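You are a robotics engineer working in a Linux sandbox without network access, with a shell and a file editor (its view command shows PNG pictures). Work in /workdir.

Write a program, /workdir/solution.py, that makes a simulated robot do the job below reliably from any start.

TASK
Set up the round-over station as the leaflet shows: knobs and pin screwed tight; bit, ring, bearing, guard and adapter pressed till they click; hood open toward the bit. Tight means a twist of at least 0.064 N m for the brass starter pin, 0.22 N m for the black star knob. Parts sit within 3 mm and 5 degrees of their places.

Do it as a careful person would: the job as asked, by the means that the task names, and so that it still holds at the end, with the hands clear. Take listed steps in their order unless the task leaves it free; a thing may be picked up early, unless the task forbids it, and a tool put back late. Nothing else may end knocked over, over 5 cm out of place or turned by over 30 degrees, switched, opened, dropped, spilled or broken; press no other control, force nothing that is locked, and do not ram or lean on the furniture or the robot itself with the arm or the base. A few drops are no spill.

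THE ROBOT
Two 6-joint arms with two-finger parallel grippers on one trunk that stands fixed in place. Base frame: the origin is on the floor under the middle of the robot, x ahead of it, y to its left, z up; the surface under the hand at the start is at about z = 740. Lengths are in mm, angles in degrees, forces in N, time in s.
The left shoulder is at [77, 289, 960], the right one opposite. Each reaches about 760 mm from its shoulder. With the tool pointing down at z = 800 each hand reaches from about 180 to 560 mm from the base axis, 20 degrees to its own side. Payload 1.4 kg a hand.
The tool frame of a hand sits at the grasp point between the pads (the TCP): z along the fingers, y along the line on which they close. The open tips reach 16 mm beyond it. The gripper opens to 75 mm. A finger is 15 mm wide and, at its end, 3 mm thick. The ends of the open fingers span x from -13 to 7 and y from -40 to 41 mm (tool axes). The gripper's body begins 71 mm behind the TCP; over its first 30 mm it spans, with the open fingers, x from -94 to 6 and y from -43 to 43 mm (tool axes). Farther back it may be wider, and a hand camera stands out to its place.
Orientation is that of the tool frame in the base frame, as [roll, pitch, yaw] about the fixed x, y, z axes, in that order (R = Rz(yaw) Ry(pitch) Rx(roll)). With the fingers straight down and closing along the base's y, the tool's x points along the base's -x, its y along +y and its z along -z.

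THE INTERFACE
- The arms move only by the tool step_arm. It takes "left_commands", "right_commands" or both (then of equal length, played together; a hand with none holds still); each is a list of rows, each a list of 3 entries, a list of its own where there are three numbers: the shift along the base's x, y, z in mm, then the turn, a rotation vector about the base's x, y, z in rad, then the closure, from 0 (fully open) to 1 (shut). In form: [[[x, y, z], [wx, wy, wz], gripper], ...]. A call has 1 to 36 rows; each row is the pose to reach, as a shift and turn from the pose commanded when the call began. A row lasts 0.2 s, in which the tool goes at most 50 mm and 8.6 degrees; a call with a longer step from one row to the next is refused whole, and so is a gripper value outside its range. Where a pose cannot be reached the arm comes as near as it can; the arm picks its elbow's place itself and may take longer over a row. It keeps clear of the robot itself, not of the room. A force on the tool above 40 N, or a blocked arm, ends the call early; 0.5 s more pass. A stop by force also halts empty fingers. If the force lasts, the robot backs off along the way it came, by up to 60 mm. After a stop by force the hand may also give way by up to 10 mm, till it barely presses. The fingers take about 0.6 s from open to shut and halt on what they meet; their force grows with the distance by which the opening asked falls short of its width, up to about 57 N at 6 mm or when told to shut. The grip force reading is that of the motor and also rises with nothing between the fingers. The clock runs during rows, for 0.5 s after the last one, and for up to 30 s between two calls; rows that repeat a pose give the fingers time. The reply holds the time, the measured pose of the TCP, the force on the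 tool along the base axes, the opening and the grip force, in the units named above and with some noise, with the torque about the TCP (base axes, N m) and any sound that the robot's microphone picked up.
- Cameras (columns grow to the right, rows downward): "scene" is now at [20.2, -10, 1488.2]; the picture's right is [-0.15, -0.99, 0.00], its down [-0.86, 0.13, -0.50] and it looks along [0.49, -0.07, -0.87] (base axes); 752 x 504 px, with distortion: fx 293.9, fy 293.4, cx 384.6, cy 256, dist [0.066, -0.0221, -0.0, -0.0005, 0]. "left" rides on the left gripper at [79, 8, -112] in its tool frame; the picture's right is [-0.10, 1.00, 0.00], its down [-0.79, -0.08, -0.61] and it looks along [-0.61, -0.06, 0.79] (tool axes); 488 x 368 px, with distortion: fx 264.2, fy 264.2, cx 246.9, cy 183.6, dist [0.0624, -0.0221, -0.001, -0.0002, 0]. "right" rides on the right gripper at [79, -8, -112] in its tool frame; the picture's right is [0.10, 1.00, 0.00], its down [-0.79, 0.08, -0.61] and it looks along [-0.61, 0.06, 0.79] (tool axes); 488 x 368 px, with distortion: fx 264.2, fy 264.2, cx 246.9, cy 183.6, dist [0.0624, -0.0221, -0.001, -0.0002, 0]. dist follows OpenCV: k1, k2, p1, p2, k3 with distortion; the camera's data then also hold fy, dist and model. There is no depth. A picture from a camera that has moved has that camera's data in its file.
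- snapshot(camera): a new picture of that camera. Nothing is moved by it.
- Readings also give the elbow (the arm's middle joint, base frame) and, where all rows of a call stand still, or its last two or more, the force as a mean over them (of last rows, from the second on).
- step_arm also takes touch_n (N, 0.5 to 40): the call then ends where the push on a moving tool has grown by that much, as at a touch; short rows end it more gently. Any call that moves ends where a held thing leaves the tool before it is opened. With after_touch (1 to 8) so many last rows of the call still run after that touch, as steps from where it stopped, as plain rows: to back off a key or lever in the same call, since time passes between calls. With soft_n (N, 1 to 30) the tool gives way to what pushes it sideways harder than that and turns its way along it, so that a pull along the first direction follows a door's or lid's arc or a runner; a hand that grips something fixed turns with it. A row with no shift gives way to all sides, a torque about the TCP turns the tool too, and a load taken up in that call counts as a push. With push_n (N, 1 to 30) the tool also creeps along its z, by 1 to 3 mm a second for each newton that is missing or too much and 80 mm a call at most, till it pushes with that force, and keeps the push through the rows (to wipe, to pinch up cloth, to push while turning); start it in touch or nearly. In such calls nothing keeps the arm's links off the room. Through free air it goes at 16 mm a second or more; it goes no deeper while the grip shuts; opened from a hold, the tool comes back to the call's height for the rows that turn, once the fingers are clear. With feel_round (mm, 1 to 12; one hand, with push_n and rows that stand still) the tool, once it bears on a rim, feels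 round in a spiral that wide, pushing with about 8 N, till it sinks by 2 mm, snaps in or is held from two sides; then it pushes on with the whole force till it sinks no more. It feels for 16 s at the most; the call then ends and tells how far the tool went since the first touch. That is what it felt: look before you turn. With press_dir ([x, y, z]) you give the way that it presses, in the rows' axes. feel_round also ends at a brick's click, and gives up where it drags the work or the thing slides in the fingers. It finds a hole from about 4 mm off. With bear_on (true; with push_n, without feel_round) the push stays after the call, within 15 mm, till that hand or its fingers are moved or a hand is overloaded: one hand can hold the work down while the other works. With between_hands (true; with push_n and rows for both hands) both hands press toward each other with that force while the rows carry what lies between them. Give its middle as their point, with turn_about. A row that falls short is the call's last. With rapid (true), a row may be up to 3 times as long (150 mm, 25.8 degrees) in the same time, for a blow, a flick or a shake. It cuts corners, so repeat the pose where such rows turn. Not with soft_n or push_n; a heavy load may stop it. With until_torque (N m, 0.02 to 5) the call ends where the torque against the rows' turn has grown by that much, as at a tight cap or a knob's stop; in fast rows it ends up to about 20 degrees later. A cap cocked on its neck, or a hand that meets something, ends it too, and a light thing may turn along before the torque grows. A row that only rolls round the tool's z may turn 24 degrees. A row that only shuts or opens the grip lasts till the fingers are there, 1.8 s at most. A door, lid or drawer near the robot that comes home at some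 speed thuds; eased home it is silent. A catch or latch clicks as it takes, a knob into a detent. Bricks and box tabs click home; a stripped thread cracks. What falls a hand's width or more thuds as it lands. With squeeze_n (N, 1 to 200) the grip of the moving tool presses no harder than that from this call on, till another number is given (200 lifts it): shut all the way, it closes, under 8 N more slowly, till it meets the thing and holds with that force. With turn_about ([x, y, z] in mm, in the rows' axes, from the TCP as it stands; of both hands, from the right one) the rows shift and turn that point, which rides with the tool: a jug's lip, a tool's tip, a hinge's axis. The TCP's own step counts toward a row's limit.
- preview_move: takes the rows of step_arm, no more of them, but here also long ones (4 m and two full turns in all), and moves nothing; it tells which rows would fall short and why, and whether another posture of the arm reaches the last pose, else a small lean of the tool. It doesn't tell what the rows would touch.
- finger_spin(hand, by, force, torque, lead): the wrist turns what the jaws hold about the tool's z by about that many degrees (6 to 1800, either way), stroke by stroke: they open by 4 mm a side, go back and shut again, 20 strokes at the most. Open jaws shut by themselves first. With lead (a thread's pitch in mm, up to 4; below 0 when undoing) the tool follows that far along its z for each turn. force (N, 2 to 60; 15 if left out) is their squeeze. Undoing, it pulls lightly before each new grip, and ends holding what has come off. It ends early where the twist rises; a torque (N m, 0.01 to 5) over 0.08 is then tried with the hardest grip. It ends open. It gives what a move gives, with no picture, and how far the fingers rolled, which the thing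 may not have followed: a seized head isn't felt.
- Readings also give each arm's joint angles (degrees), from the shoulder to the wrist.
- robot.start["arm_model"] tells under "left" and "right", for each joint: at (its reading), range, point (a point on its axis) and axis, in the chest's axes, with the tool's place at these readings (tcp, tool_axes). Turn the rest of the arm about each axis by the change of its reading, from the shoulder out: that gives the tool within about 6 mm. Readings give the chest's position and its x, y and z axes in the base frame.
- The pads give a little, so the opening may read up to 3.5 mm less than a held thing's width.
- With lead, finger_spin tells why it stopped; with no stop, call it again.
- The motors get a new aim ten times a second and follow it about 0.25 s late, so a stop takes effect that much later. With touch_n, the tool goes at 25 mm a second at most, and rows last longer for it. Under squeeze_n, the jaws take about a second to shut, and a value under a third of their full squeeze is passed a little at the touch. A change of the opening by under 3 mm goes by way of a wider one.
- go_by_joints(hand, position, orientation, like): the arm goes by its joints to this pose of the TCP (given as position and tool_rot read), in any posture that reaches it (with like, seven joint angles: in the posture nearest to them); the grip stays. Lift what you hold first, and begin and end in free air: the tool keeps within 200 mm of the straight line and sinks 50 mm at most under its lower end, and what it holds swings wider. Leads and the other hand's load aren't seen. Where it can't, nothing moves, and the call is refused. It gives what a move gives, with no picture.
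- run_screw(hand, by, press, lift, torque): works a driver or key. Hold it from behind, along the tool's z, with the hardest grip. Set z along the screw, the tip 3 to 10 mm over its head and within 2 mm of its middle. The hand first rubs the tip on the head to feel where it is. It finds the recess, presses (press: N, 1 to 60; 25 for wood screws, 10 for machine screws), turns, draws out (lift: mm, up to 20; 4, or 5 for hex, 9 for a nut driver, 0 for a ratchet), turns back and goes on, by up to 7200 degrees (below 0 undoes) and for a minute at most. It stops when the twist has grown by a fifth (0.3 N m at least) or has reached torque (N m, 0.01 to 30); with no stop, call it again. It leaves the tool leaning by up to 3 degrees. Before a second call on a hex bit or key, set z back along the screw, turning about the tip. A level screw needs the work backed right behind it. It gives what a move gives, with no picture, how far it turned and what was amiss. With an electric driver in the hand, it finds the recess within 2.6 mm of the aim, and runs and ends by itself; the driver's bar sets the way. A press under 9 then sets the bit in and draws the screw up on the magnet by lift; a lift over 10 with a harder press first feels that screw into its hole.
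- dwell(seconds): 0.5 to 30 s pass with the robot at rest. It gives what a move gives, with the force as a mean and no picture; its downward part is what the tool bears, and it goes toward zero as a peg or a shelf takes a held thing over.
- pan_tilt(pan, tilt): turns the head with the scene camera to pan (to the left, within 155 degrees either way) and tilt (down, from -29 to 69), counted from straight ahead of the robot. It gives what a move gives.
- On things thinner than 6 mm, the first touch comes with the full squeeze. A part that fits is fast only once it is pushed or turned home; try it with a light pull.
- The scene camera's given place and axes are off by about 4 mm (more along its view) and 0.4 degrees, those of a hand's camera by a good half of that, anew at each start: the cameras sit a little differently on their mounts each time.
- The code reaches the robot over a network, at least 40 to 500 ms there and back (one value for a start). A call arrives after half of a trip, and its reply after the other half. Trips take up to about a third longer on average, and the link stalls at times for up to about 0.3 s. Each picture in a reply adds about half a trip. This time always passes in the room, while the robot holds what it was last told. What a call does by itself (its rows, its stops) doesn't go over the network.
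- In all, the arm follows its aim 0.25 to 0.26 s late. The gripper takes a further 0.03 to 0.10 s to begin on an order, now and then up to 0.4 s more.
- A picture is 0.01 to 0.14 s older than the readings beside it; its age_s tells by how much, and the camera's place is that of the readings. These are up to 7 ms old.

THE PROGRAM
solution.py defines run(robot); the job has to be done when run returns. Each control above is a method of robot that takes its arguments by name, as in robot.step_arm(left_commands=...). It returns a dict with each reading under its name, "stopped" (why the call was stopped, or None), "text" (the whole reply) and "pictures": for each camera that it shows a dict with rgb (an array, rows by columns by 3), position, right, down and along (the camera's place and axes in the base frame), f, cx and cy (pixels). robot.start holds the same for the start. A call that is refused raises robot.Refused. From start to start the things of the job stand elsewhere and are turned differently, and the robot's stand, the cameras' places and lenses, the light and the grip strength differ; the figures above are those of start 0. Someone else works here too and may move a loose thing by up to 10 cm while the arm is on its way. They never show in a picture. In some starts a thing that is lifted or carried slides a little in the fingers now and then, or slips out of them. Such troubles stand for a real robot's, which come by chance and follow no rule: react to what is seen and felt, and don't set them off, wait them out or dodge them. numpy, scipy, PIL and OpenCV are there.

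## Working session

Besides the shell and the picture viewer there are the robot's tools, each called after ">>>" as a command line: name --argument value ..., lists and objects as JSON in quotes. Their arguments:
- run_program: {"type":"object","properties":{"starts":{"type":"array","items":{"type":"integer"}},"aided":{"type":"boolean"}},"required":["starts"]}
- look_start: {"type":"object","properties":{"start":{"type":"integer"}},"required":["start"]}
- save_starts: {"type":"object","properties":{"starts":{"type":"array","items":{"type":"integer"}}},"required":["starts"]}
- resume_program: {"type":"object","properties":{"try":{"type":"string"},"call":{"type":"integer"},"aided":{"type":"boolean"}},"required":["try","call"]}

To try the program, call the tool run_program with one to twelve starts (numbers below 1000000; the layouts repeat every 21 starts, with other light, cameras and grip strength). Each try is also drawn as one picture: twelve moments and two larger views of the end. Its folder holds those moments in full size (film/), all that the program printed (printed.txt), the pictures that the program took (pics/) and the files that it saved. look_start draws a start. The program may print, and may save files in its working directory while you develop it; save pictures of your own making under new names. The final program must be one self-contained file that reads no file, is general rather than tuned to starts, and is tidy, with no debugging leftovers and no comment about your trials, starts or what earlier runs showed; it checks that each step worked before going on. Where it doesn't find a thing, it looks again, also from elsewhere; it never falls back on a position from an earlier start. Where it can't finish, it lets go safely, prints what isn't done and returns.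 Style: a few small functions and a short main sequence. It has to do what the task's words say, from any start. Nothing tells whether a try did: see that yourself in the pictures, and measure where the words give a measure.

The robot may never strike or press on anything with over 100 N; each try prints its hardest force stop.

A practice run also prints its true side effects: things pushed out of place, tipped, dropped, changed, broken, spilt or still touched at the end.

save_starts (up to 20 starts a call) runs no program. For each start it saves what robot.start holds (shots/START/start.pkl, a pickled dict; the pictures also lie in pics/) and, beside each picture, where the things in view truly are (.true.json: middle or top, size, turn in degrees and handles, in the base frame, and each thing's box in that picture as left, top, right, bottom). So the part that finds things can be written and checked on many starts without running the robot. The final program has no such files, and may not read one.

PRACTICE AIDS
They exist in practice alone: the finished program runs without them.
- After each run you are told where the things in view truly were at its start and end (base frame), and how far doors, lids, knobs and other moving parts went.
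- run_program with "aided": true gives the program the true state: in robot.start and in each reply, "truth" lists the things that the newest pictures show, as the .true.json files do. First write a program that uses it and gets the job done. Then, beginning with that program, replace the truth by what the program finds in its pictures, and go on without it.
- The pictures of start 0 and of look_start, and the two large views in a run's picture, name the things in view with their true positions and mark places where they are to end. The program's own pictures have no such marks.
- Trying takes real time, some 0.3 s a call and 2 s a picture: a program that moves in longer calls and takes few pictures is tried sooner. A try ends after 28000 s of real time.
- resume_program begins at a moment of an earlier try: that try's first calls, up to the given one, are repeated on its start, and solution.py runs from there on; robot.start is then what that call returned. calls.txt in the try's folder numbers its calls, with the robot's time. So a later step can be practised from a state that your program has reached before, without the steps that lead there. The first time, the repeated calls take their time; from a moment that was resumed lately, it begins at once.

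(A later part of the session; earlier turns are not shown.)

```bash
cd /workdir/src; cat s4_motion.py s5_plan.py
```

```text
# ---------------------------------------------------------------- looking and moving

def tool(x, y, z, yaw=0.0, pitch=0.0):
    """A tool pose; with pitch, the wrist leans back toward the hand's camera."""
    return at(x, y, z, yaw) @ pose(turn=(0, -pitch, 0)) @ DOWN


def raised(T, height):
    return at(z=height) @ T


def between(A, B, share):
    return moved(A, step_between(A, B) * share)


@lru_cache
def hand_points(opening):
    """Points on the outside of the gripper, its camera and the wrist, in the tool frame."""
    points = []
    for side in (-1, 1):
        for solid in FINGERS[side]:
            for share in np.linspace(0, 1, 4, endpoint=False):
                front, back, inner, rear = solid.corners[:4] * (1 - share) + solid.corners[4:] * share
                points += [p + (0, side * opening / 2, 0) for p in (back, inner, *np.linspace(front, rear, 4))]
    half = max(45, opening / 2 + 28)
    points += product(np.linspace(-94, 10, 5), np.linspace(-half, half, 5), (-71, -101))
    points += product((55, 80, 105), (-30, 0, 30), (-88, -112, -140))
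    points += [(x - 44, y, z) for x, y in disc(36)[::10] for z in (-130, -170, -210)]
    return np.array(points)


@lru_cache
def thing_points(name):
    """Points all over a part, some millimetres apart."""
    faces = [face for solid in SHAPES[kind_of(name)] for face in solid.corners[ConvexHull(solid.corners).simplices]]
    points = np.vstack([corners_of(name)] + [line(face[i - 1], face[i])[:, :3] for face in faces for i in range(3)])
    points = points[np.argsort(-norm(points - centre_of(name), axis=1))]
    return points[np.unique((points / 7).round(), axis=0, return_index=True)[1]]


def eased(path, pace):
    """Rows along a path that start and end gently."""
    lengths = [max(norm(step[:3]), norm(step[3:]) / DEG * 4.5) for step in map(step_between, path, path[1:])]
    along = np.r_[0, np.cumsum(lengths)] + np.arange(len(path)) * 1e-6
    time = np.linspace(0, 1, int(1.4 * along[-1] / pace) + 3)[1:]
    marks = np.interp(along[-1] * (time - .6 * np.sin(2 * np.pi * time) / (2 * np.pi)), along, range(len(path)))
    return [between(path[int(m)], path[min(int(m) + 1, len(path) - 1)], m % 1) for m in marks]


def strides(A, B, most):
    """Poses from A on to B, at most so many mm apart."""
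    step = step_between(A, B)
    n = int(max(norm(step[:3]) / most, norm(step[3:]) / DEG / min(.4 * most, 8))) + 1
    return [moved(A, step * (i + 1) / n) for i in range(n)]


def within_reach(hand, T):
    """That pose, or the nearest one toward the arm's foot that the arm reaches."""
    inward = unit(np.array([60, 300 * side_of(hand), T[2, 3]]) - T[:3, 3])
    poses = np.tile(T, (40, 1, 1))
    poses[:, :3, 3] += np.outer(np.arange(0, 160, 4), inward)
    return poses[np.minimum(joint_room(joints_for(hand, poses)), 2 * DEG).argmax()]


def strain(hand, poses, obstacles, opening, lifts=(0, 45)):
    """How awkward tool poses are, with the lifts over them: infinite if out of reach or in collision."""
    q = np.array([joints_for(hand, raised(poses, lift)) for lift in lifts])
    room, gap = joint_room(q).min(0) / DEG, np.full(len(poses), -1.0)
    fine = (room > 0) & (abs(q[..., 5]).max(0) < 113 * DEG)
    gap[fine] = gaps_at(obstacles, poses[fine], hand_points(opening))
    cost = 6 / (np.maximum(gap, -.5) + 1.5) + 12 / (abs(room) + 2) + .3 * abs(q[0, :, 4] - np.pi / 2)
    return np.where(gap > -.5, cost, np.inf)


class Cell:
    """The robot, with what it knows of the room."""

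    def __init__(self, robot):
        self.robot, self.world, self.sounds = robot, World(), ""
        self.take(robot.start)
        self.aim, self.closure = dict(self.world.read), dict.fromkeys(HANDS, 0.0)
        for hand in HANDS:
            mount = inv(self.world.read[hand]) @ camera_pose(robot.start["pictures"][hand])
            self.world.put(hand + " camera", hand, mount, doubt(1.3, 2.6, .2, .2))

    def take(self, reply):
        self.reply, self.sounds = reply, self.sounds + (reply.get("heard") or "")
        for hand in HANDS:
            turn = Rotation.from_euler("xyz", reply[hand + "_tool_rot"], degrees=True).as_rotvec()
            joints = np.delete(reply[hand + "_joint angles"], 2) * DEG
            self.world.note_arm(hand, pose(reply[hand + "_position"], turn), joints)
            self.world.opening[hand] = reply[hand + "_opening"]

    def held(self, hand):
        return [name for name in self.world.things if self.world.parent[name] == hand]

    def force(self, hand):
        return np.array(self.reply.get(hand + "_mean force", self.reply[hand + "_wrist_force"]))

    def last_sound(self):
        """A catch snaps as it takes, and pops as it comes undone."""
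        return max(("", "snap", "pop"), key=lambda sound: self.sounds.rfind(sound) if sound else -.5)

    def snapshot(self, camera):
        data = self.robot.snapshot(camera=camera)["pictures"][camera]
        if camera == "scene":
            self.world.put("scene camera", None, camera_pose(data), doubt(3, 6, .4, .4))
        self.picture = Picture(data, camera)
        return self.picture

    def look(self, hand, name=None, base="plate"):
        """Fit the plate, a base and a part to a new picture; returns how well each shows."""
        picture, world, shares = self.snapshot(hand), self.world, {}
        if not self.held(hand) and world.opening[hand] > 30:
            fit(world, picture, [hand])
        apart = world.family(name) if name else []
        for fixed in ("plate", "holder"):
            if fixed in ("plate", world.root(base), name and world.root(name)):
                changes = [partial(world.loosen, hand + " slack", k * SLACK) for k in (3, 6)]
                names = [other for other in world.family(fixed) if other not in apart]
                shares[fixed] = best_fit(world, picture, names, .62, changes)
        if name:
            shares[name] = best_fit(world, picture, apart, .72 if self.held(hand) else .62, second_thoughts(world, name))
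        return shares

    def send(self, hand, poses, hold=1, **options):
        """Run the hand through these commanded poses. Returns why it stopped early, if it did."""
        poses = [T for pair in zip([self.aim[hand], *poses], poses) for T in strides(*pair, 45)] + [poses[-1]] * hold
        for first in range(0, len(poses), 36):
            part = poses[first:first + 36]
            steps = [step_between(self.aim[hand], T) for T in part]
            rows = [[step[:3].tolist(), step[3:].tolist(), self.closure[hand]] for step in steps]
            self.take(self.robot.step_arm(**{hand + "_commands": rows}, **options))
            stop = self.reply["stopped"] or ("out of reach" if "out of reach" in self.reply["text"] else None)
            self.aim[hand] = self.world.read[hand] if stop or "push_n" in options else part[-1]
            for name in self.held(hand):
                if self.world.opening[hand] < 4 or "left the tool" in (stop or ""):
                    self.world.attach(name, None, NUDGED)
                    raise Lost(f"the {name} slipped out of the fingers")
            if stop:
                return stop
        return None

    def shift(self, hand, step, pace=6, hold=1, **options):
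        """Move by a step from the commanded pose, at so many mm a row."""
        step = np.pad(np.array(step, float), (0, 6 - len(step)))
        return self.send(hand, strides(self.aim[hand], moved(self.aim[hand], step), pace), hold, **options)

    def jaws(self, hand, opening, sink=0):
        self.closure[hand] = float(np.clip(1 - opening / 75, 0, 1))
        return self.send(hand, [raised(self.aim[hand], -sink)], 2)

    def reading_for(self, hand, T):
        """What the hand's pose reads when it truly is at T."""
        q = joints_for(hand, within_reach(hand, T))
        return moved(T, -self.world.arm_error(hand, error_basis(hand, q)))

    def route(self, hand, goal, height):
        """Commanded poses: up to that height, across by the joints, and down to the goal."""
        ends = [self.aim[hand], self.reading_for(hand, goal)]
        tops = [within_reach(hand, raised(T, max(0, height - T[2, 3]))) for T in ends]
        a, b = (joints_for(hand, T) for T in tops)
        across = []
        for share in np.linspace(0, 1, int(abs(b - a).max() / (2 * DEG)) + 2):
            T = chain(hand, a + (b - a) * share)[0]
            across.append(within_reach(hand, raised(T, max(0, between(*tops, share)[2, 3] - T[2, 3]))))
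        return [ends[0], *strides(ends[0], tops[0], 15)], across, [tops[1], *strides(tops[1], ends[1], 15)]

    def travel(self, hand, goal, pace=26):
        """Go to a pose through free air, as low as the things on the way allow."""
        world, held = self.world, self.held(hand)
        if norm(step_between(self.aim[hand], world.read[hand]) * [1, 1, 1, 100, 100, 100]) > 6:
            self.aim[hand] = world.read[hand]
        points = np.vstack([hand_points(round(max(world.opening[hand], 75 * (1 - self.closure[hand]))))[::2]]
                           + [carry(inv(world.pose(hand)) @ world.pose(name), thing_points(name)) for name in held])
        obstacles, error = world.scene([hand, *held]), world.pose(hand) @ inv(world.read[hand])
        for height in np.arange(min(goal[2, 3], self.aim[hand][2, 3]), 1030, 14):
            legs = self.route(hand, goal, height)
            path = np.concatenate(legs)
            gaps = gaps_at(obstacles, error @ path, points)
            ends = [np.maximum(0, norm(path[:, :2, 3] - T[:2, 3], axis=1) - 10) / 3 for T in (path[0], path[-1])]
            if (gaps > np.minimum(16, np.minimum(gaps[0] + ends[0], gaps[-1] + ends[1]) - 3)).all():
                break
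        stop = self.send(hand, [T for leg in legs for T in eased(leg, pace)], 4)
        if stop:
            raise Trouble(f"the {hand} hand stopped on its way: {stop}")

    def park(self, hand):
        aside = tool(250, 440 * side_of(hand), 1000)
        if norm(self.miss(hand, aside)[:3]) > 30:
            self.travel(hand, aside)

    def miss(self, name, goal):
        return step_between(self.world.pose(name), goal)

    def nudge(self, hand, name, step, pace=4, **options):
        """Move the hand so that its tool, or the part in it, makes a step."""
        now, grip = self.world.pose(name), self.world.pose(hand)
        return self.shift(hand, step_between(grip, moved(now, step) @ inv(now) @ grip), pace, 2, **options)
# ---------------------------------------------------------------- the leaflet's steps, and how to grip for them

# A part rests on a base. It meets its guide `entry` higher, coming from `aside` along x,
# and ends `short` of its rest until it is screwed or pressed home.
Place = namedtuple("Place", "base rest entry aside short", defaults=(0, 0, 0))
SEATS = {
    "bit": Place("plate", at(0, 0, -33.8), 22.4, short=3),
    "ring": Place("plate", at(0, 0, -6.4), 6.4, short=4),
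    "bearing": Place("bit", at(0, 0, 40.3), 9.1, short=3),
    "pin": Place("plate", at(-50, -65), 9, short=6),
    "fence": Place("plate", at(68), 15.5),
    "left knob": Place("plate", at(68, 100, 5.7), 9.8, short=6),
    "right knob": Place("plate", at(68, -100, 5.7), 9.8, short=6),
    "hood": Place("fence", at(-11.9), 5.7, aside=14),
    "adapter": Place("hood", at(0, 0, 35.1), 19, short=3),
    "right featherboard": Place("fence", at(-49.4, -92, 49.9), 9, aside=-4),
    "left featherboard": Place("fence", at(-49.4, 92, 49.9), 9, aside=-4),
    "guard": Place("fence", at(-49.4, 0, 49.9), 9, short=3),
}
PRESSED = ("bit", "bearing", "adapter", "guard")  # in the grip; the ring is pressed with the fingertips
THREADS = {"pin": (.16, 1.0), "knob": (.4, 1.5)}  # the twist to reach (N m), and degrees a row for the last stroke


class Grip:
    """Where the fingers take a part, in its frame: their width, how low their tips go, how far they overlap it."""

    def __init__(self, width, low, pad, yaws=(0,), x=0, ys=(0,)):
        self.width, self.low, self.pad, self.yaws, self.x, self.ys = width, low, pad, yaws, x, ys
        self.wide, self.loose = round(min(75, width + 16)), round(width + 8)

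    def tool_on_part(self, yaw, pitch, y, pad):
        T = tool(self.x, y, self.low, yaw, pitch) @ at(-.5 + .36 * pad, 0, -16 + .93 * pad)
        lowest = carry(T, np.array([(6.5, 0, 16), (-5, 0, 16), (-13, 0, 8)]))[:, 2].min()
        return raised(T, max(self.low - lowest, .9 * pad))


ALL_ROUND, ALONG, ACROSS = degrees(-180, 168, 12), degrees(0, 180, 180), degrees(90, 270, 180)
GRIPS = {
    "bit": [Grip(32.4, 27.5, 4), Grip(11.6, 10, 6)],
    "ring": [Grip(55.4, 2.5, 2)],
    "bearing": [Grip(19, .5, 4)],
    "pin": [Grip(13.6, 13, 8)],
    "knob": [Grip(34, 39, 9)],
    "adapter": [Grip(34.4, 28, 9)],
    "hood": [Grip(31.6, 38, 8, degrees(-180, 165, 15))],
    "fence": [Grip(18, 29, 11, ACROSS, -49.4, (0, -15, 15, -30, 30))],
    "featherboard": [Grip(22.2, 13, 8, ALONG), Grip(16.2, 13, 8, ACROSS)],
    "guard": [Grip(50, 4, 7, ALONG), Grip(17.1, 6, 6, ACROSS)],
}
Move = namedtuple("Move", "name hand grip hold start place end final")


@lru_cache
def holds_of(kind, grip):
    """The tool poses on a part in which the hand keeps off the rest of it, and how insecure each is."""
    options = list(product(grip.yaws, degrees(-130, 130, 5), grip.ys, {grip.pad, min(grip.pad, 4)}))
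    holds = np.array([grip.tool_on_part(*option) for option in options])
    costs = np.array([abs(y) / 30 + (grip.pad - pad) for _, _, y, pad in options])
    free = gaps_at([(at(), SHAPES[kind])], holds, hand_points(grip.loose)) > 0
    return holds[free], costs[free]


def spins_of(kind, T):
    """The turns about its own axis that are worth trying for a part at a pose."""
    if kind not in ROUND:
        return np.zeros(1)
    return ALL_ROUND if abs(T[2, 2]) > .85 else np.arctan2(T[2, 1], T[2, 0]) + ALONG


def rate(world, name, T, liked, seat=False):
    """For each hand, grip and hold: the cost of having the part at a pose, and the best turn for it there."""
    kind, obstacles, costs = kind_of(name), world.scene([*world.family(name), *HANDS]), []
    spins = spins_of(kind, T)
    for hand, grip in product(HANDS, GRIPS[kind]):
        holds, insecure = holds_of(kind, grip)
        tools = np.array([T @ at(yaw=spin) for spin in spins]) @ holds[:, None]
        pitch = np.arcsin(np.clip(-tools[..., 2, 0], -1, 1)) / DEG
        cost = insecure[:, None] / 2 + abs(pitch - liked) / 24 + np.maximum(abs(pitch) - 45, 0) / 3
        fine = (tools[..., 2, 2] < -.45) & (abs(tools[..., 2, 1]) < .45)
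        if tilt_of(T) > 80 * DEG:
            fine[fine] = gaps_at([(T, SHAPES[kind])], raised(tools[fine], 20), hand_points(grip.loose)) > 0
        cost[~fine] = np.inf
        if fine.any():
            cost[fine] += strain(hand, tools[fine], obstacles, grip.loose if seat else grip.wide)
        costs.append(cost)
    costs = np.vstack(costs)
    short_strokes = 25 / np.maximum(np.isfinite(costs).sum(1) - 3, .1) * (seat and kind in THREADS)
    return costs.min(1) + short_strokes, spins[costs.argmin(1)]


def has_room(world, name, place, margin):
    points = carry(world.pose(place.base) @ place.rest, thing_points(name))
    return clearance(world.scene(["table", *world.family(name), *HANDS]), points).min() > margin


def homes(world, name):
    """The free places on the holder and the station that are made for such a part."""
    places = [Place("holder", rest, 14) for other, rest in ON_HOLDER.items() if kind_of(other) == kind_of(name)]
    places += [seat for other, seat in SEATS.items() if kind_of(other) == kind_of(name)]
    twins = [other for other in SEATS if other != name and kind_of(other) == kind_of(name)]
    gap = lambda place, twin: norm(world.pose(twin)[:2, 3] - (world.pose(place.base) @ place.rest)[:2, 3])
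    return [place for place in places if all(gap(place, twin) > 30 for twin in twins)]


def table_spots(world, name):
    """Free spots on the table in front of the robot, the nearest to its middle first."""
    spots = sorted(product((270, 310), range(-300, 301, 25)), key=lambda spot: abs(spot[1]))
    others = world.scene(["table", *world.family(name), *HANDS])
    return [spot for spot in spots if clearance(others, carry(at(*spot, TABLE + 15), circle(0, 0, 30, 0)[:, :3])).min() > 20]


def stopovers(world, name):
    """Places where a part can be set down to be gripped anew."""
    kind, T = kind_of(name), world.pose(name)
    if name == "fence":
        x, y = T[:2, 3]
        places = [Place("table", at(a, b, 0, yaw_of(T) - turn))
                  for a, b, turn in product(np.arange(330, x + 20, 30), (y + 10, y + 40, y + 70), degrees(0, 30, 15))]
        return [place for place in places if has_room(world, name, place, 12)]
    places = [place for place in homes(world, name) if place is not SEATS[name] or kind in THREADS]
    spots = table_spots(world, name)
    for spot, stance in product(spots[:1] + sorted(spots, key=lambda spot: norm(spot - T[:2, 3]))[:1], stances(kind)):
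        yaws = degrees(0, 0 if kind in ROUND and abs(stance[2, 2]) > .99 else 330, 30)
        places += [Place("table", at(*spot, 0, yaw) @ stance) for yaw in yaws]
    return places


def next_move(world, name, liked):
    """The move into the part's seat or, if no grip serves for that, to the best stopover on the way.

    The tool's pitch is kept near the liked one.
    """
    kind, parent, places = kind_of(name), world.parent[name] or "table", [SEATS[name]]
    rated = lambda place, seat: rate(world, name, raised(world.pose(place.base) @ place.rest, place.short), liked, seat)
    start = Place(parent, inv(world.pose(parent)) @ world.pose(name), 14)
    (takes, take_spins), ratings = rated(start, False), [rated(places[0], True)]
    if (takes + ratings[0][0]).min() > 15:
        places += stopovers(world, name)
        ratings += [rated(place, False) for place in places[1:]]
    sets, set_spins = map(np.array, zip(*ratings))
    onward = np.r_[0, np.full(len(places) - 1, np.inf)]
    risks = [8 + place.entry / 4 + 10 * (tilt_of(place.rest) > DEG) for place in places[1:]]
    for _ in range(2):
        onward[1:] = (sets[1:] + (sets + onward[:, None]).min(0)).min(1) + risks
    total = takes + sets + onward[:, None]
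    if np.isinf(total.min()):
        raise Trouble(f"no grip brings the {name} to its place")
    p, h = np.unravel_index(total.argmin(), total.shape)
    hand, grip, hold = [(hand, grip, T) for hand, grip in product(HANDS, GRIPS[kind]) for T in holds_of(kind, grip)[0]][h]
    end = places[p].rest @ at(yaw=set_spins[p, h] - take_spins[h])
    return Move(name, hand, grip, at(yaw=take_spins[h]) @ hold, start, places[p], end, p == 0)
```

```bash
cd /workdir/src; cat s6_job.py
```

```text
# ---------------------------------------------------------------- finding things

def upright(first, last, gap, lift=0):
    return [at(z=lift, yaw=yaw) for yaw in degrees(first, last, gap)]


WHERE = {
    "plate": ((330, 600, -250, 150), upright(-20, 20, 5, 39.8)),
    "leaflet": ((560, 850, -400, 150), upright(-21, 21, 3)),
    "other leaflet": ((560, 850, 150, 800), upright(-21, 21, 3)),
    "holder": ((280, 680, 0, 480), upright(-45, 45, 5)),
    "fence": ((280, 700, -580, -150), upright(50, 130, 4)),
    "adapter": ((200, 720, -520, 100), [at()]),
    "hood": ((180, 680, -520, 100), upright(-180, 165, 15)),
}


def overview(cell, names):
    """Find things on the table with the head's camera, turning it for those that are missed."""
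    for hand in HANDS:
        cell.park(hand)
    for pan, tilt in ((0, 60), (-15, 54), (15, 54)):
        cell.take(cell.robot.pan_tilt(pan=pan, tilt=tilt))
        picture = cell.snapshot("scene")
        names = [name for name in names
                 if not search(cell.world, picture, name, (*WHERE[name][0], TABLE + 1), WHERE[name][1])]
        if not any("leaflet" not in name for name in names):
            return
    if "plate" in names or "holder" in names:
        raise Trouble("not found: " + ", ".join(names))


def survey(cell):
    for name, (area, _) in WHERE.items():
        cell.world.put(name, None, at(np.mean(area[:2]), np.mean(area[2:]), NOWHERE), STANDING)
    for name, rest in ON_HOLDER.items():
        cell.world.put(name, "holder", rest, SEATED)
    overview(cell, WHERE)


def viewpoint(world, name, spot, distance, eyes):
    """The easiest hand and tool pose with a free view of a spot, from another side than these eyes."""
    obstacles, views = world.scene([name, *HANDS]), []
    spot = surface(world, name, [spot])[0] + (0, 0, 15)
    angles = np.array(list(product(degrees(-90, 90, 30), degrees(-20, 55, 15))))
    poses = np.array([tool(*spot, *pair) @ at(0, 0, -distance) for pair in angles])
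    for hand in HANDS:
        for T, cost in zip(poses, strain(hand, poses, obstacles, 75, (0,)) + abs(angles + (0, .2)) @ (.3, .8)):
            eye = (T @ world.rest[hand + " camera"])[:3, 3]
            hidden = cast(obstacles, eye, unit(spot - eye)[None])[0][0] < norm(spot - eye)
            views.append((cost + 3 * hidden + 5 * any(norm(eye - other) < 80 for other in eyes), hand, T))
    return min(views, key=lambda view: view[0])


def resting_poses(kind):
    gap = min(20, 600 / norm(corners_of(kind) - centre_of(kind), axis=1).max())
    return [at(yaw=yaw) @ stance for stance in stances(kind)
            for yaw in degrees(0, 0 if kind in ROUND and abs(stance[2, 2]) > .99 else 359, gap)]


def guesses_for(world, name, last):
    """Poses that a part may have: about as it was last seen, or in a place that is made for it."""
    middle = at(*carry(last, centre_of(name)))
    turned = [middle @ at(yaw=yaw) @ inv(middle) @ last for yaw in degrees(0, 270, 90)]
    return turned + [raised(world.pose(place.base) @ place.rest, place.short) for place in homes(world, name)]


def view(cell, name, spot, distance, eyes):
    """Point a hand's camera at a spot. Returns that hand, or None if neither gets there."""
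    cost, hand, T = viewpoint(cell.world, name, spot, distance, eyes)
    if np.isinf(cost):
        return None
    cell.park(other_than(hand))
    cell.closure[hand] = 0
    cell.travel(hand, T)
    eyes.append(cell.world.pose(hand + " camera")[:3, 3])
    return hand


def examine(cell, name, spot, last, eyes):
    """Search round a spot with the hands' cameras, until two views from different sides agree."""
    world, kind, found, chances = cell.world, kind_of(name), False, 1
    marks = np.array([(0, 0, 0), (0, 0, 30 * (kind not in ("ring", "bearing"))), (30 * (kind not in ROUND), 0, 0)])
    for _ in range(5):
        reach, distance = (40, 90) if found else (130, 140)
        hand = chances and view(cell, name, spot, distance, eyes)
        if not hand:
            return False
        cell.look(hand, base="holder")
        area = (spot[0] - reach, spot[0] + reach, spot[1] - reach, spot[1] + reach, np.inf)
        if not search(world, cell.picture, name, area, resting_poses(kind), guesses_for(world, name, last), 50):
            chances -= 1
        elif found and norm(carry(world.pose(name), marks) - carry(last, marks), axis=1).max() < 7:
            return True
        else:
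            last, found, chances = world.pose(name), True, chances + (not found)
            spot = carry(last, centre_of(name))[:2]
    return False


def locate(cell, name):
    """Find a part anew: where it was last, then farther and farther off. Returns whether it was found."""
    world, eyes = cell.world, []
    if world.parent[name] == "holder":
        overview(cell, ["holder"])
    last = world.pose(name)
    centre = carry(last, centre_of(name))[:2]
    grid = sorted(product((270, 430, 590), range(-510, 520, 170)), key=lambda spot: norm(spot - centre))
    for spot in (centre, centre, *grid) * 2:
        world.put(name, None, at(*centre, NOWHERE), STANDING)
        if examine(cell, name, spot, last, eyes):
            return True
    return False


def sight(cell, hand, name, base="plate"):
    """Make sure of a part's pose. Returns whether the base matches its model as well."""
    shares = cell.look(hand, name, base)
    if not shares[name] >= SEEN:
        raise Lost(f"the {name} is not where it should be")
    return shares.get(cell.world.root(base)) != 0


# ---------------------------------------------------------------- taking and placing

def lower(cell, hand, name, goal, stop, entry=-9, most=6):
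    """Steer the tool or its part down to `stop` over a goal, until a push or a click. Returns the height reached.

    It waits over the guide's entry till it is in line, and goes straight on from there.
    """
    waits = 0
    for _ in range(40):
        miss = cell.miss(name, goal())
        height, aside = -miss[2], norm(miss[:2])
        if abs(height - stop) < (.8 if stop < 5 else 2) or cell.force(hand)[2] > most or cell.last_sound() == "snap":
            break
        stride = min(height - stop, max(3, .7 * (height - max(entry + 2, -2))))
        if entry + 1 < height < entry + 6 and aside > .8 and waits < 5:
            stride, waits = height - entry - 3, waits + 1
        elif entry + 6 < height and aside > 4.5 and waits < 2:
            stride, waits = min(stride, 0), waits + 1
        step = miss * (.9 if aside > 3 else .6) * (height > entry + 1)
        if cell.nudge(hand, name, np.r_[step[:2], -stride, step[3:]], max(1.6, stride / 3)):
            raise Trouble(f"the {hand} hand is blocked")
    return -cell.miss(name, goal())[2]


def end_of(world, move):
    return world.pose(move.place.base) @ move.end


def is_in(world, move):
    """Whether the part has entered its guide."""
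    end, T, place, kind = end_of(world, move), world.pose(move.name), move.place, kind_of(move.name)
    step = step_between(end, T)
    turned = tilt_of(inv(end) @ T) / 2 if kind in ROUND else norm(step[3:])
    return abs(step[2]) < max(place.short + 1.3, .6 * place.entry - .6) and norm(step[:2]) < 2.5 and turned < 4 * DEG


def on_thread(world, move):
    """Whether a screw stands in its seat, where it may not be pulled."""
    off = inv(end_of(world, move)) @ world.pose(move.name)
    near = norm(off[:2, 3]) < 5 and off[2, 3] < move.place.entry - 1 and tilt_of(off) < 12 * DEG
    return move.final and kind_of(move.name) in THREADS and near


def placed(world, move):
    return is_in(world, move) or on_thread(world, move)


def hold_now(world, move):
    return inv(world.pose(move.name)) @ world.pose(move.hand)


def grasp(cell, move):
    world, name, hand = cell.world, move.name, move.hand
    goal = lambda: world.pose(name) @ move.hold
    cell.park(other_than(hand))
    cell.closure[hand], cell.sounds = 1 - move.grip.wide / 75, ""
    cell.travel(hand, raised(goal(), 48))
    sight(cell, hand, name)
    lower(cell, hand, hand, goal, 22)
    sight(cell, hand, name)
    if lower(cell, hand, hand, goal, 0) > 3:
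        raise Trouble(f"the fingers met something beside the {name}")
    cell.jaws(hand, 0)
    if not -6 < world.opening[hand] - move.grip.width < 4:
        raise Lost(f"the fingers missed the {name}")
    world.attach(name, hand, doubt(1.2, 1, 2, 4))


def lift(cell, move):
    if cell.shift(move.hand, (0, 0, 40), 5, 2, touch_n=20):
        raise Trouble(f"the {move.name} does not come free")
    sight(cell, move.hand, move.name)
    pads = [carry(hold, np.array([0, 0, 10])) for hold in (move.hold, hold_now(cell.world, move))]
    if norm(pads[0] - pads[1]) > 9:
        raise Trouble(f"the {move.name} slid in the fingers")


def next_aim(misses):
    """Where a guide most likely is, given the offsets at which the part landed on its rim."""
    grid = np.array(list(product(np.linspace(-3, 3, 25), repeat=2)))
    near = lambda offset, width: np.exp(-.5 * np.square((grid - offset) / width).sum(1))
    return grid[np.prod([near(0, 1)] + [1 - .7 * near(miss, .6) for miss in misses], 0).argmax()]


def hover(cell, move, goal):
    """Carry the part to where it hangs free over a goal."""
    world, name, hand = cell.world, move.name, move.hand
    poses = np.array([raised(goal, move.place.entry + height) for height in range(30, 75, 6)])
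    T = poses[np.minimum(gaps_at(world.scene([hand, name]), poses, thing_points(name)), 12).argmax()]
    cell.travel(hand, T @ inv(world.pose(name)) @ world.pose(hand), 20)
    sight(cell, hand, name, move.place.base)


def insert(cell, move):
    """Set the part into its guide; where it lands on the rim, lift it and aim anew."""
    world, name, hand, place, misses = cell.world, move.name, move.hand, move.place, []
    beside = lambda: world.pose(place.base) @ at(place.aside) @ move.end
    goal = lambda: at(*next_aim(misses)) @ world.pose(place.base) @ at(-place.aside / 12) @ move.end
    stop = place.short if move.final and name in PRESSED else -4
    hover(cell, move, beside())
    for attempt in range(12):
        there = raised(end_of(world, move), place.short + 3) @ hold_now(world, move)
        if np.isinf(strain(hand, there[None], world.scene([name, *HANDS]), world.opening[hand], (0,))[0]):
            raise Trouble(f"the {name} has shifted too far in the fingers")
        lower(cell, hand, name, beside, place.entry + 9)
        sight(cell, hand, name, place.base)
        over = cell.aim[hand]
        lower(cell, hand, name, goal, stop, place.entry, min(5 + attempt / 2, 8))
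        if sight(cell, hand, name, place.base) and is_in(world, move) or cell.last_sound() == "snap":
            return
        misses.append(-cell.miss(name, end_of(world, move))[:2])
        cell.shift(hand, step_between(cell.aim[hand], raised(over, 2)), 3, 2)
    raise Trouble(f"the {name} does not go in")


def press(cell, hand):
    """Push straight down, harder each time, until the click."""
    for force in (8, 12, 15):
        if cell.last_sound() != "snap":
            cell.send(hand, [cell.aim[hand]], 9, push_n=force, press_dir=[0, 0, -1], bear_on=True)


def let_go(cell, move):
    world, name, hand = cell.world, move.name, move.hand
    if cell.force(hand)[2] > 5 and name not in PRESSED:
        cell.shift(hand, (0, 0, cell.force(hand)[2] / 2), 3, 2)
    off = inv(end_of(world, move)) @ world.pose(name)
    world.put(name, move.place.base, move.end @ at(yaw=yaw_of(off)), doubt(1.5, 2, 4, 3))
    cell.jaws(hand, world.opening[hand] + 10, 1.5 * (move.final and name in PRESSED))


def press_ring(cell, move):
    """Push it flush with the fingertips."""
    cell.shift(move.hand, (0, 0, 14), 5, 2)
    cell.jaws(move.hand, 43)
    goal = lambda: raised(end_of(cell.world, move), 6.4 - move.grip.low) @ move.hold
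    lower(cell, move.hand, move.hand, goal, 4)
    press(cell, move.hand)


def leave(cell, move):
    """Lift the hand off a part and check that it sits in its place."""
    world, name, place = cell.world, move.name, move.place
    cell.shift(move.hand, (0, 0, 40), 6, 2)
    sight(cell, move.hand, name)
    if move.final:
        off = inv(end_of(world, move)) @ world.pose(name)
        if norm(off[:3, 3]) > 2.5 or tilt_of(off) > 4 * DEG or cell.last_sound() == "pop":
            raise Trouble(f"the {name} does not sit fast in its place")
        world.put(name, place.base, move.end @ at(yaw=yaw_of(off) * (kind_of(name) in ROUND)), SEATED)


def put_down(cell, move):
    """Lower a part, however it lies in the fingers, onto a free spot of the table."""
    world, name, hand = cell.world, move.name, move.hand
    T = world.pose(move.start.base) @ move.start.rest
    spots = [(T[:2, 3], 0), *product(table_spots(world, name), degrees(-90, 90, 45))]
    tools = np.array([at(*spot, 0, yaw) @ at(*-T[:2, 3]) @ T @ move.hold for spot, yaw in spots])
    ends = tools @ inv(hold_now(world, move))
    tools[:, 2, 3] += TABLE + 2 - carry(ends[0], corners_of(name))[:, 2].min()
    crowded = [99 * (not has_room(world, name, Place(None, end), 15)) for end in tools @ inv(hold_now(world, move))]
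    end = tools[(strain(hand, tools, world.scene([name, *HANDS]), move.grip.wide) + crowded).argmin()]
    cell.travel(hand, raised(end, 50))
    lower(cell, hand, hand, lambda: end, -10, 40)


def withdraw(cell, move):
    """Get the hand empty and clear after a trouble; a part goes back to its place on the holder, or onto the table."""
    world, name, hand = cell.world, move.name, move.hand
    back = move._replace(place=move.start, end=move.start.rest, final=False)
    bases = lambda: [way.place.base for way in (move, back) if placed(world, way) and way.place.base != "table"]
    for way_out in (insert, put_down)[move.start.base == "table":]:
        if cell.held(hand) and not bases():
            with suppress(Trouble):
                way_out(cell, back)
    if cell.held(hand):
        with suppress(Trouble):
            lower(cell, hand, hand, partial(np.copy, world.pose(hand)), -99, 99)
        world.attach(name, next(iter(bases()), None), NUDGED)
    cell.jaws(hand, max(world.opening[hand] + 10, move.grip.wide))
    cell.shift(hand, (0, 0, 40), 6, 2)


# ---------------------------------------------------------------- screwing

def stroke_range(hand, tool_at, now, obstacles, opening):
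    """The lowest and highest angle, about the present one, at which the hand may hold a screw."""
    ends = []
    for way in (-1, 1):
        angles = now + way * degrees(0, 120, 4)
        costs = strain(hand, np.array([tool_at(a, 3) for a in angles[1:]]), obstacles, opening, (-3, 12))
        ends.append(angles[max(0, np.isinf([*costs, np.inf]).argmax() - 2)])
    middle = np.clip(np.mean(ends), now - 60 * DEG, now + 60 * DEG)
    return max(ends[0], middle - 65 * DEG), min(ends[1], middle + 65 * DEG)


def screw(cell, move):
    """Turn a part down its thread in quick strokes; once the twist rises, a slow one makes it tight."""
    world, name, hand = cell.world, move.name, move.hand
    axis, hold = world.pose(move.place.base) @ move.place.rest, inv(world.pose(name)) @ world.pose(hand)
    tool_at = lambda angle, height: axis @ at(z=height, yaw=angle) @ hold
    angle_now = lambda near: near + yaw_of(at(yaw=-near) @ inv(axis) @ world.pose(hand) @ inv(hold))

    def swing(first, last, height, pace=7, **options):
        angles = np.linspace(first, last, int(abs(last - first) / (pace * DEG)) + 2)[1:]
        return cell.send(hand, [cell.reading_for(hand, tool_at(a, height)) for a in angles], 2, **options) or ""

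    angle, height, snug = angle_now(0), np.clip(-cell.miss(name, axis)[2], 0, move.place.short), False
    low, high = stroke_range(hand, tool_at, angle, world.scene([name, *HANDS]), move.grip.loose)
    for _ in range(int(9 * 2 * np.pi / max(high - low, .4))):
        twist, pace = THREADS[kind_of(name)] if snug else (.07, 7)
        stopped = "torque" in swing(angle, low, height - 2.5, pace, until_torque=twist)
        if stopped and snug:
            return
        reached, snug = angle_now(low) if stopped else low, stopped
        height = max(0, height - (angle - reached) / (2 * np.pi))
        world.attach(name, move.place.base, SEATED)
        cell.jaws(hand, move.grip.loose + 2)
        swing(reached, high, height)
        cell.jaws(hand, 0)
        world.attach(name, hand, doubt(1, 1, 1, 3))
        angle = high
    raise Trouble(f"the {name} does not get tight")


# ---------------------------------------------------------------- the job

def carry_out(cell, move):
    world, name = cell.world, move.name
    grasp(cell, move)
    if not placed(world, move):
        lift(cell, move)
        insert(cell, move)
    if move.final and kind_of(name) in THREADS:
        screw(cell, move)
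    elif move.final and name in PRESSED:
        press(cell, move.hand)
    elif name != "ring" and -cell.miss(name, end_of(world, move))[2] > .8:
        lower(cell, move.hand, name, partial(end_of, world, move), -3, 99, 12)
    let_go(cell, move)
    if move.final and name == "ring":
        press_ring(cell, move)
    leave(cell, move)


def mount(cell, name):
    """Bring a part into its seat. After a trouble: free the hand, find the part anew, and grip it another way."""
    world, troubles = cell.world, 0
    unsure = name == "hood" or world.pose(name)[2, 3] < 0
    for _ in range(14):
        move = None
        try:
            if troubles > 11 or unsure and not locate(cell, name):
                break
            move, unsure = next_move(world, name, (8, 25, -5)[troubles % 3]), False
            carry_out(cell, move)
            if move.final:
                return
        except (Trouble, cell.robot.Refused) as trouble:
            print(f"Trouble: {trouble}.")
            if move:
                withdraw(cell, move)
            troubles += 1 if move else 4
            unsure = isinstance(trouble, Lost) or not move or not world.parent[name]
    raise Trouble(f"the {name} could not be mounted")


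def run(robot):
    cell, to_do = Cell(robot), list(SEATS)
    try:
        survey(cell)
        while to_do:
            mount(cell, to_do[0])
            to_do.pop(0)
        print("The station is set up.")
    except (Trouble, robot.Refused) as trouble:
        print(f"Stopped: {trouble}. Not done: {', '.join(to_do)}.")
    for hand in HANDS:
        with suppress(Trouble):
            cell.park(hand)
```

```bash
cd /workdir/dev; cat debug.py build.py ed.py tr.py mkd.sh; ls; ls /workdir; ls /workdir/tries 2>/dev/null | tail -15
```

```text
# ======== development harness
import pickle, time, zlib, base64, traceback, sys
np.set_printoptions(precision=1, suppress=True, linewidth=200)
LOG = []; NCALL = [0]; OUT = open('trace.txt', 'w'); TRIALS = []
def ps(T): return '(%.1f %.1f %.1f y%.1f t%.1f)' % (*T[:3, 3], yaw_of(T) / DEG, tilt_of(T) / DEG)
def ms(m): return '[%.1f %.1f %.1f|%.1f %.1f %.1f]' % (*m[:3], *m[3:] / DEG)
def fs(f): return '[%.0f %.0f %.0f]' % tuple(f)
def say(*a): _print('#%d' % NCALL[0], *a, file=OUT, flush=True)
_print = print
def print(*a, **k): _print(*a, **k); say('PRINT', *a)
class Recorder:
    def __init__(s, robot): s.robot = robot; s.start = robot.start; s.Refused = robot.Refused
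    def __getattr__(s, name):
        def call(**kw):
            r = getattr(s.robot, name)(**kw); NCALL[0] += 1
            keep = dict(r); keep['pictures'] = {c: dict(p, rgb=cv2.imencode('.jpg', p['rgb'], [1, 97, cv2.IMWRITE_JPEG_SAMPLING_FACTOR, 0x111111])[1]) for c, p in (r.get('pictures') or {}).items()}
            LOG.append(dict(n=NCALL[0], call=name, kw=kw, reply=keep))
            odd = [l for l in r['text'].split('\n') if l.split(':')[0] not in r and 'joints allow' not in l] if name != 'snapshot' else []
            odd += [k[:12] + ' ' + str(r[k])[-100 if 'reach' in k else 0:][:100 if 'reach' in k else 70] for k in r if (k in ('heard', 'stopped') or 'out of reach' in k) and r[k]]
            if odd: say('    !', ' / '.join(odd)[:260])
            return r
        return call
def truth_of(word):
    return ' '.join('<%d %d %d y%d t%d>' % (*t['centre'], (t['yaw'] + 270) % 360 - 180, t['tilt']) for t in (LOG[-1]['reply'].get('truth') or []) if word in t['name'].split()[-1])
def world_now(w):
    s = w.saved(); s['P'] = s['P'].astype(np.float32); return s
def _after(owner, name, then, first=None):
    f = getattr(owner, name) if owner else globals()[name]
    def g(*a, **k):
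        if first: first(*a, **k)
        r = f(*a, **k); then(r, *a, **k); return r
    setattr(owner, name, g) if owner else globals().__setitem__(name, g)
def _looked(shares, cell, hand, name=None, base=None):
    wanted = [name] if name else []
    w = cell.world; LOG[-1].update(world=world_now(w), shares=shares)
    say('  look', 'plate %.2f' % shares.get('plate', np.nan) + (' holder %.2f' % shares['holder'] if 'holder' in shares else ''), *['%s %.2f %s %s' % (n, shares.get(n, np.nan), ps(w.pose(n)), truth_of(kind_of(n))) for n in wanted])
_after(Cell, 'look', _looked)
def _snapped(pic, cell, camera): LOG[-1].update(before=world_now(cell.world)); LOG[-1]['world'] = LOG[-1]['before']
_after(Cell, 'snapshot', _snapped)
def _nudged(r, cell, hand, name, *a, **k):
    goal = sys._getframe(2).f_locals.get('goal'); say('    v', ms(-cell.miss(name, goal())) if goal else '', fs(cell.force(hand)))
_after(Cell, 'nudge', _nudged)
def _jaws(r, cell, hand, opening, *a):
    if sys._getframe(2).f_code.co_name != 'screw' or opening == 0: say('  jaws', '%.1f' % cell.world.opening[hand], fs(cell.force(hand)))
_after(Cell, 'jaws', _jaws)
def _sent(r, cell, hand, *a, **k):
    if 'until_torque' in k or 'push_n' in k: say('    swing' if 'until_torque' in k else '  push', k.get('until_torque') or k.get('push_n'), ps(cell.world.pose(hand) @ DOWN), fs(cell.force(hand)), '<%.2f %.2f %.2f>' % tuple(cell.reply[hand + '_wrist_torque']))
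_after(Cell, 'send', _sent)
_after(None, 'evidence', lambda r, world, picture, name: TRIALS.append((r[0] * (2 - 1 / (r[1] + .001)) * r[2], r[1], r[2], world.pose(name))))
def _searched(r, world, picture, name, *a, **k):
    LOG[-1].update(world=world_now(world)); best = []
    for t in sorted(TRIALS, key=lambda t: -t[0]):
        if all(norm(step_between(t[3], b[3]) * [1, 1, 1, 20, 20, 20]) > 10 for b in best): best.append(t)
    TRIALS.clear(); say('search', name, r, ps(world.pose(name)), truth_of(kind_of(name)), ' '.join('%d/%.2f/%.2f/%d,%d,y%d,t%d' % (a, s, l, *T[:2, 3], yaw_of(T) / DEG, tilt_of(T) / DEG) for a, s, l, T in best[:3]))
_after(None, 'search', _searched)
def _moving(cell, m):
    w = cell.world; say('MOVE', m.name, m.hand, ps(w.pose(m.name) @ m.hold @ DOWN), '>', m.place.base, m.final, ps(end_of(w, m) @ m.hold @ DOWN))
_after(None, 'carry_out', lambda *a: 0, _moving)
for _n in ('insert', 'press', 'screw', 'let_go', 'leave', 'locate', 'withdraw', 'put_down'):
    _after(None, _n, lambda *a, **k: 0, lambda *a, _n=_n, **k: say(' ', _n))
_mount = mount
def mount(cell, name):
    if STOP == name: raise SystemError('stop')
    say('== checkpoint', name); return _mount(cell, name)
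_run = run
def run(robot):
    t = time.process_time()
    try: _run(Recorder(robot)); say('END cpu %.0f' % (time.process_time() - t))
    except Exception: e = traceback.format_exc(); say('FAILED', e.strip().split('\n')[-1] if 'Trouble' in e[-150:] else e[-1200:]); _print(e[-100:])
    finally: pickle.dump(LOG, open('log.pkl', 'wb'))
import sys,glob,os
# build.py final | - | experiment.py   env STOP=name
src=''.join(open(f).read() for f in sorted(glob.glob('/workdir/src/s[0-9]*.py')))
if sys.argv[1]!='final':
    src+='\nSTOP=%r\n'%os.environ.get('STOP')+open('/workdir/dev/debug.py').read()
    if sys.argv[1]!='-': src+='\n'+open(sys.argv[1]).read()
compile(src,'s','exec'); open('/workdir/solution.py','w').write(src.rstrip()+'\n')
def sub(path, old, new):
    path='/workdir/src/'+path if not path.startswith('/') else path
    s=open(path).read(); assert s.count(old)==1,(path,old[:70],s.count(old)); open(path,'w').write(s.replace(old,new))
def cut(path, first, last, new):
    """replace from the start of `first` up to (not including) `last` (None: end)"""
    path='/workdir/src/'+path if not path.startswith('/') else path
    s=open(path).read(); assert s.count(first)==1,(path,first[:70],s.count(first)); a=s.index(first); b=len(s) if last is None else s.index(last,a+1)
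    open(path,'w').write(s[:a]+new+s[b:])
# tr.py run [first last] [-v]: compact trace
import sys,glob,re
a=[x for x in sys.argv[1:] if x!='-v']; full='-v' in sys.argv
lines=open(sorted(glob.glob('/workdir/runs/%s*'%a[0]))[0]+'/trace.txt').read().split('\n')
def num(x):
    if x.isdigit(): return int(x)
    return int([l for l in lines if 'checkpoint '+x in l or 'MOVE '+x in l][0].split()[0][1:])
lo=num(a[1]) if len(a)>1 else 0; hi=num(a[2]) if len(a)>2 else 1e9; n=0; out=[]
for l in lines:
    m=re.match(r'#(\d+)',l); n=int(m.group(1)) if m else n
    if lo<=n<=hi and 'checkpoint' not in l: out.append(re.sub(r' +',' ',l).replace('-0]','0]').replace('-0 ','0 '))
if not full:
    kind=lambda l:(l.split()+['',''])[1]
    o=[]
    for i,l in enumerate(out):
        nxt=kind(out[i+1]) if i+1<len(out) else ''
        if kind(l)=='v' and nxt=='v': continue
        if kind(l) in('swing','jaws','!') and 'heard' not in l and any(kind(x)=='jaws' for x in out[i+1:i+3]) and any(kind(x)=='swing' for x in out[i+1:i+3]): continue
        o.append(l)
    out=o
print('\n'.join(x[:200] for x in out))
# mkd.sh "list or None" count seed
python3 -c "import sys; open('/tmp/d1.py','w').write(open('/workdir/dev/d1.py').read() % (sys.argv[1], int(sys.argv[2]), int(sys.argv[3])))" "$1" $2 $3 && python3 /workdir/dev/build.py /tmp/d1.py
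a.py
att.py
ba1.py
ba2.pkl
ba2.py
base.py
build.py
c_knob.py
c_pin.py
c_ring.py
c_ring2.py
c_ring3.py
cal.py
cam.py
col.py
core.py
d1.py
debug.py
e5.py
e6.py
e6h.py
e7.py
e8.py
e9.py
ed.py
exp2.py
exp3.py
exp4.py
fing.pkl
fing.py
fing2.py
geo.py
h.py
kin.py
lag.py
lay.py
lay2.py
lib.py
mkd.sh
mkset.py
mont.py
moved.py
oor.py
ov.py
pre.py
scr.py
se.py
show.py
slid.py
so.py
src_v1
src_v2
src_v3
src_v4
survey.py
t1.py
t2.py
tr.py
zo.py
dev
pics
runs
shots
solution.py
src
start0
```

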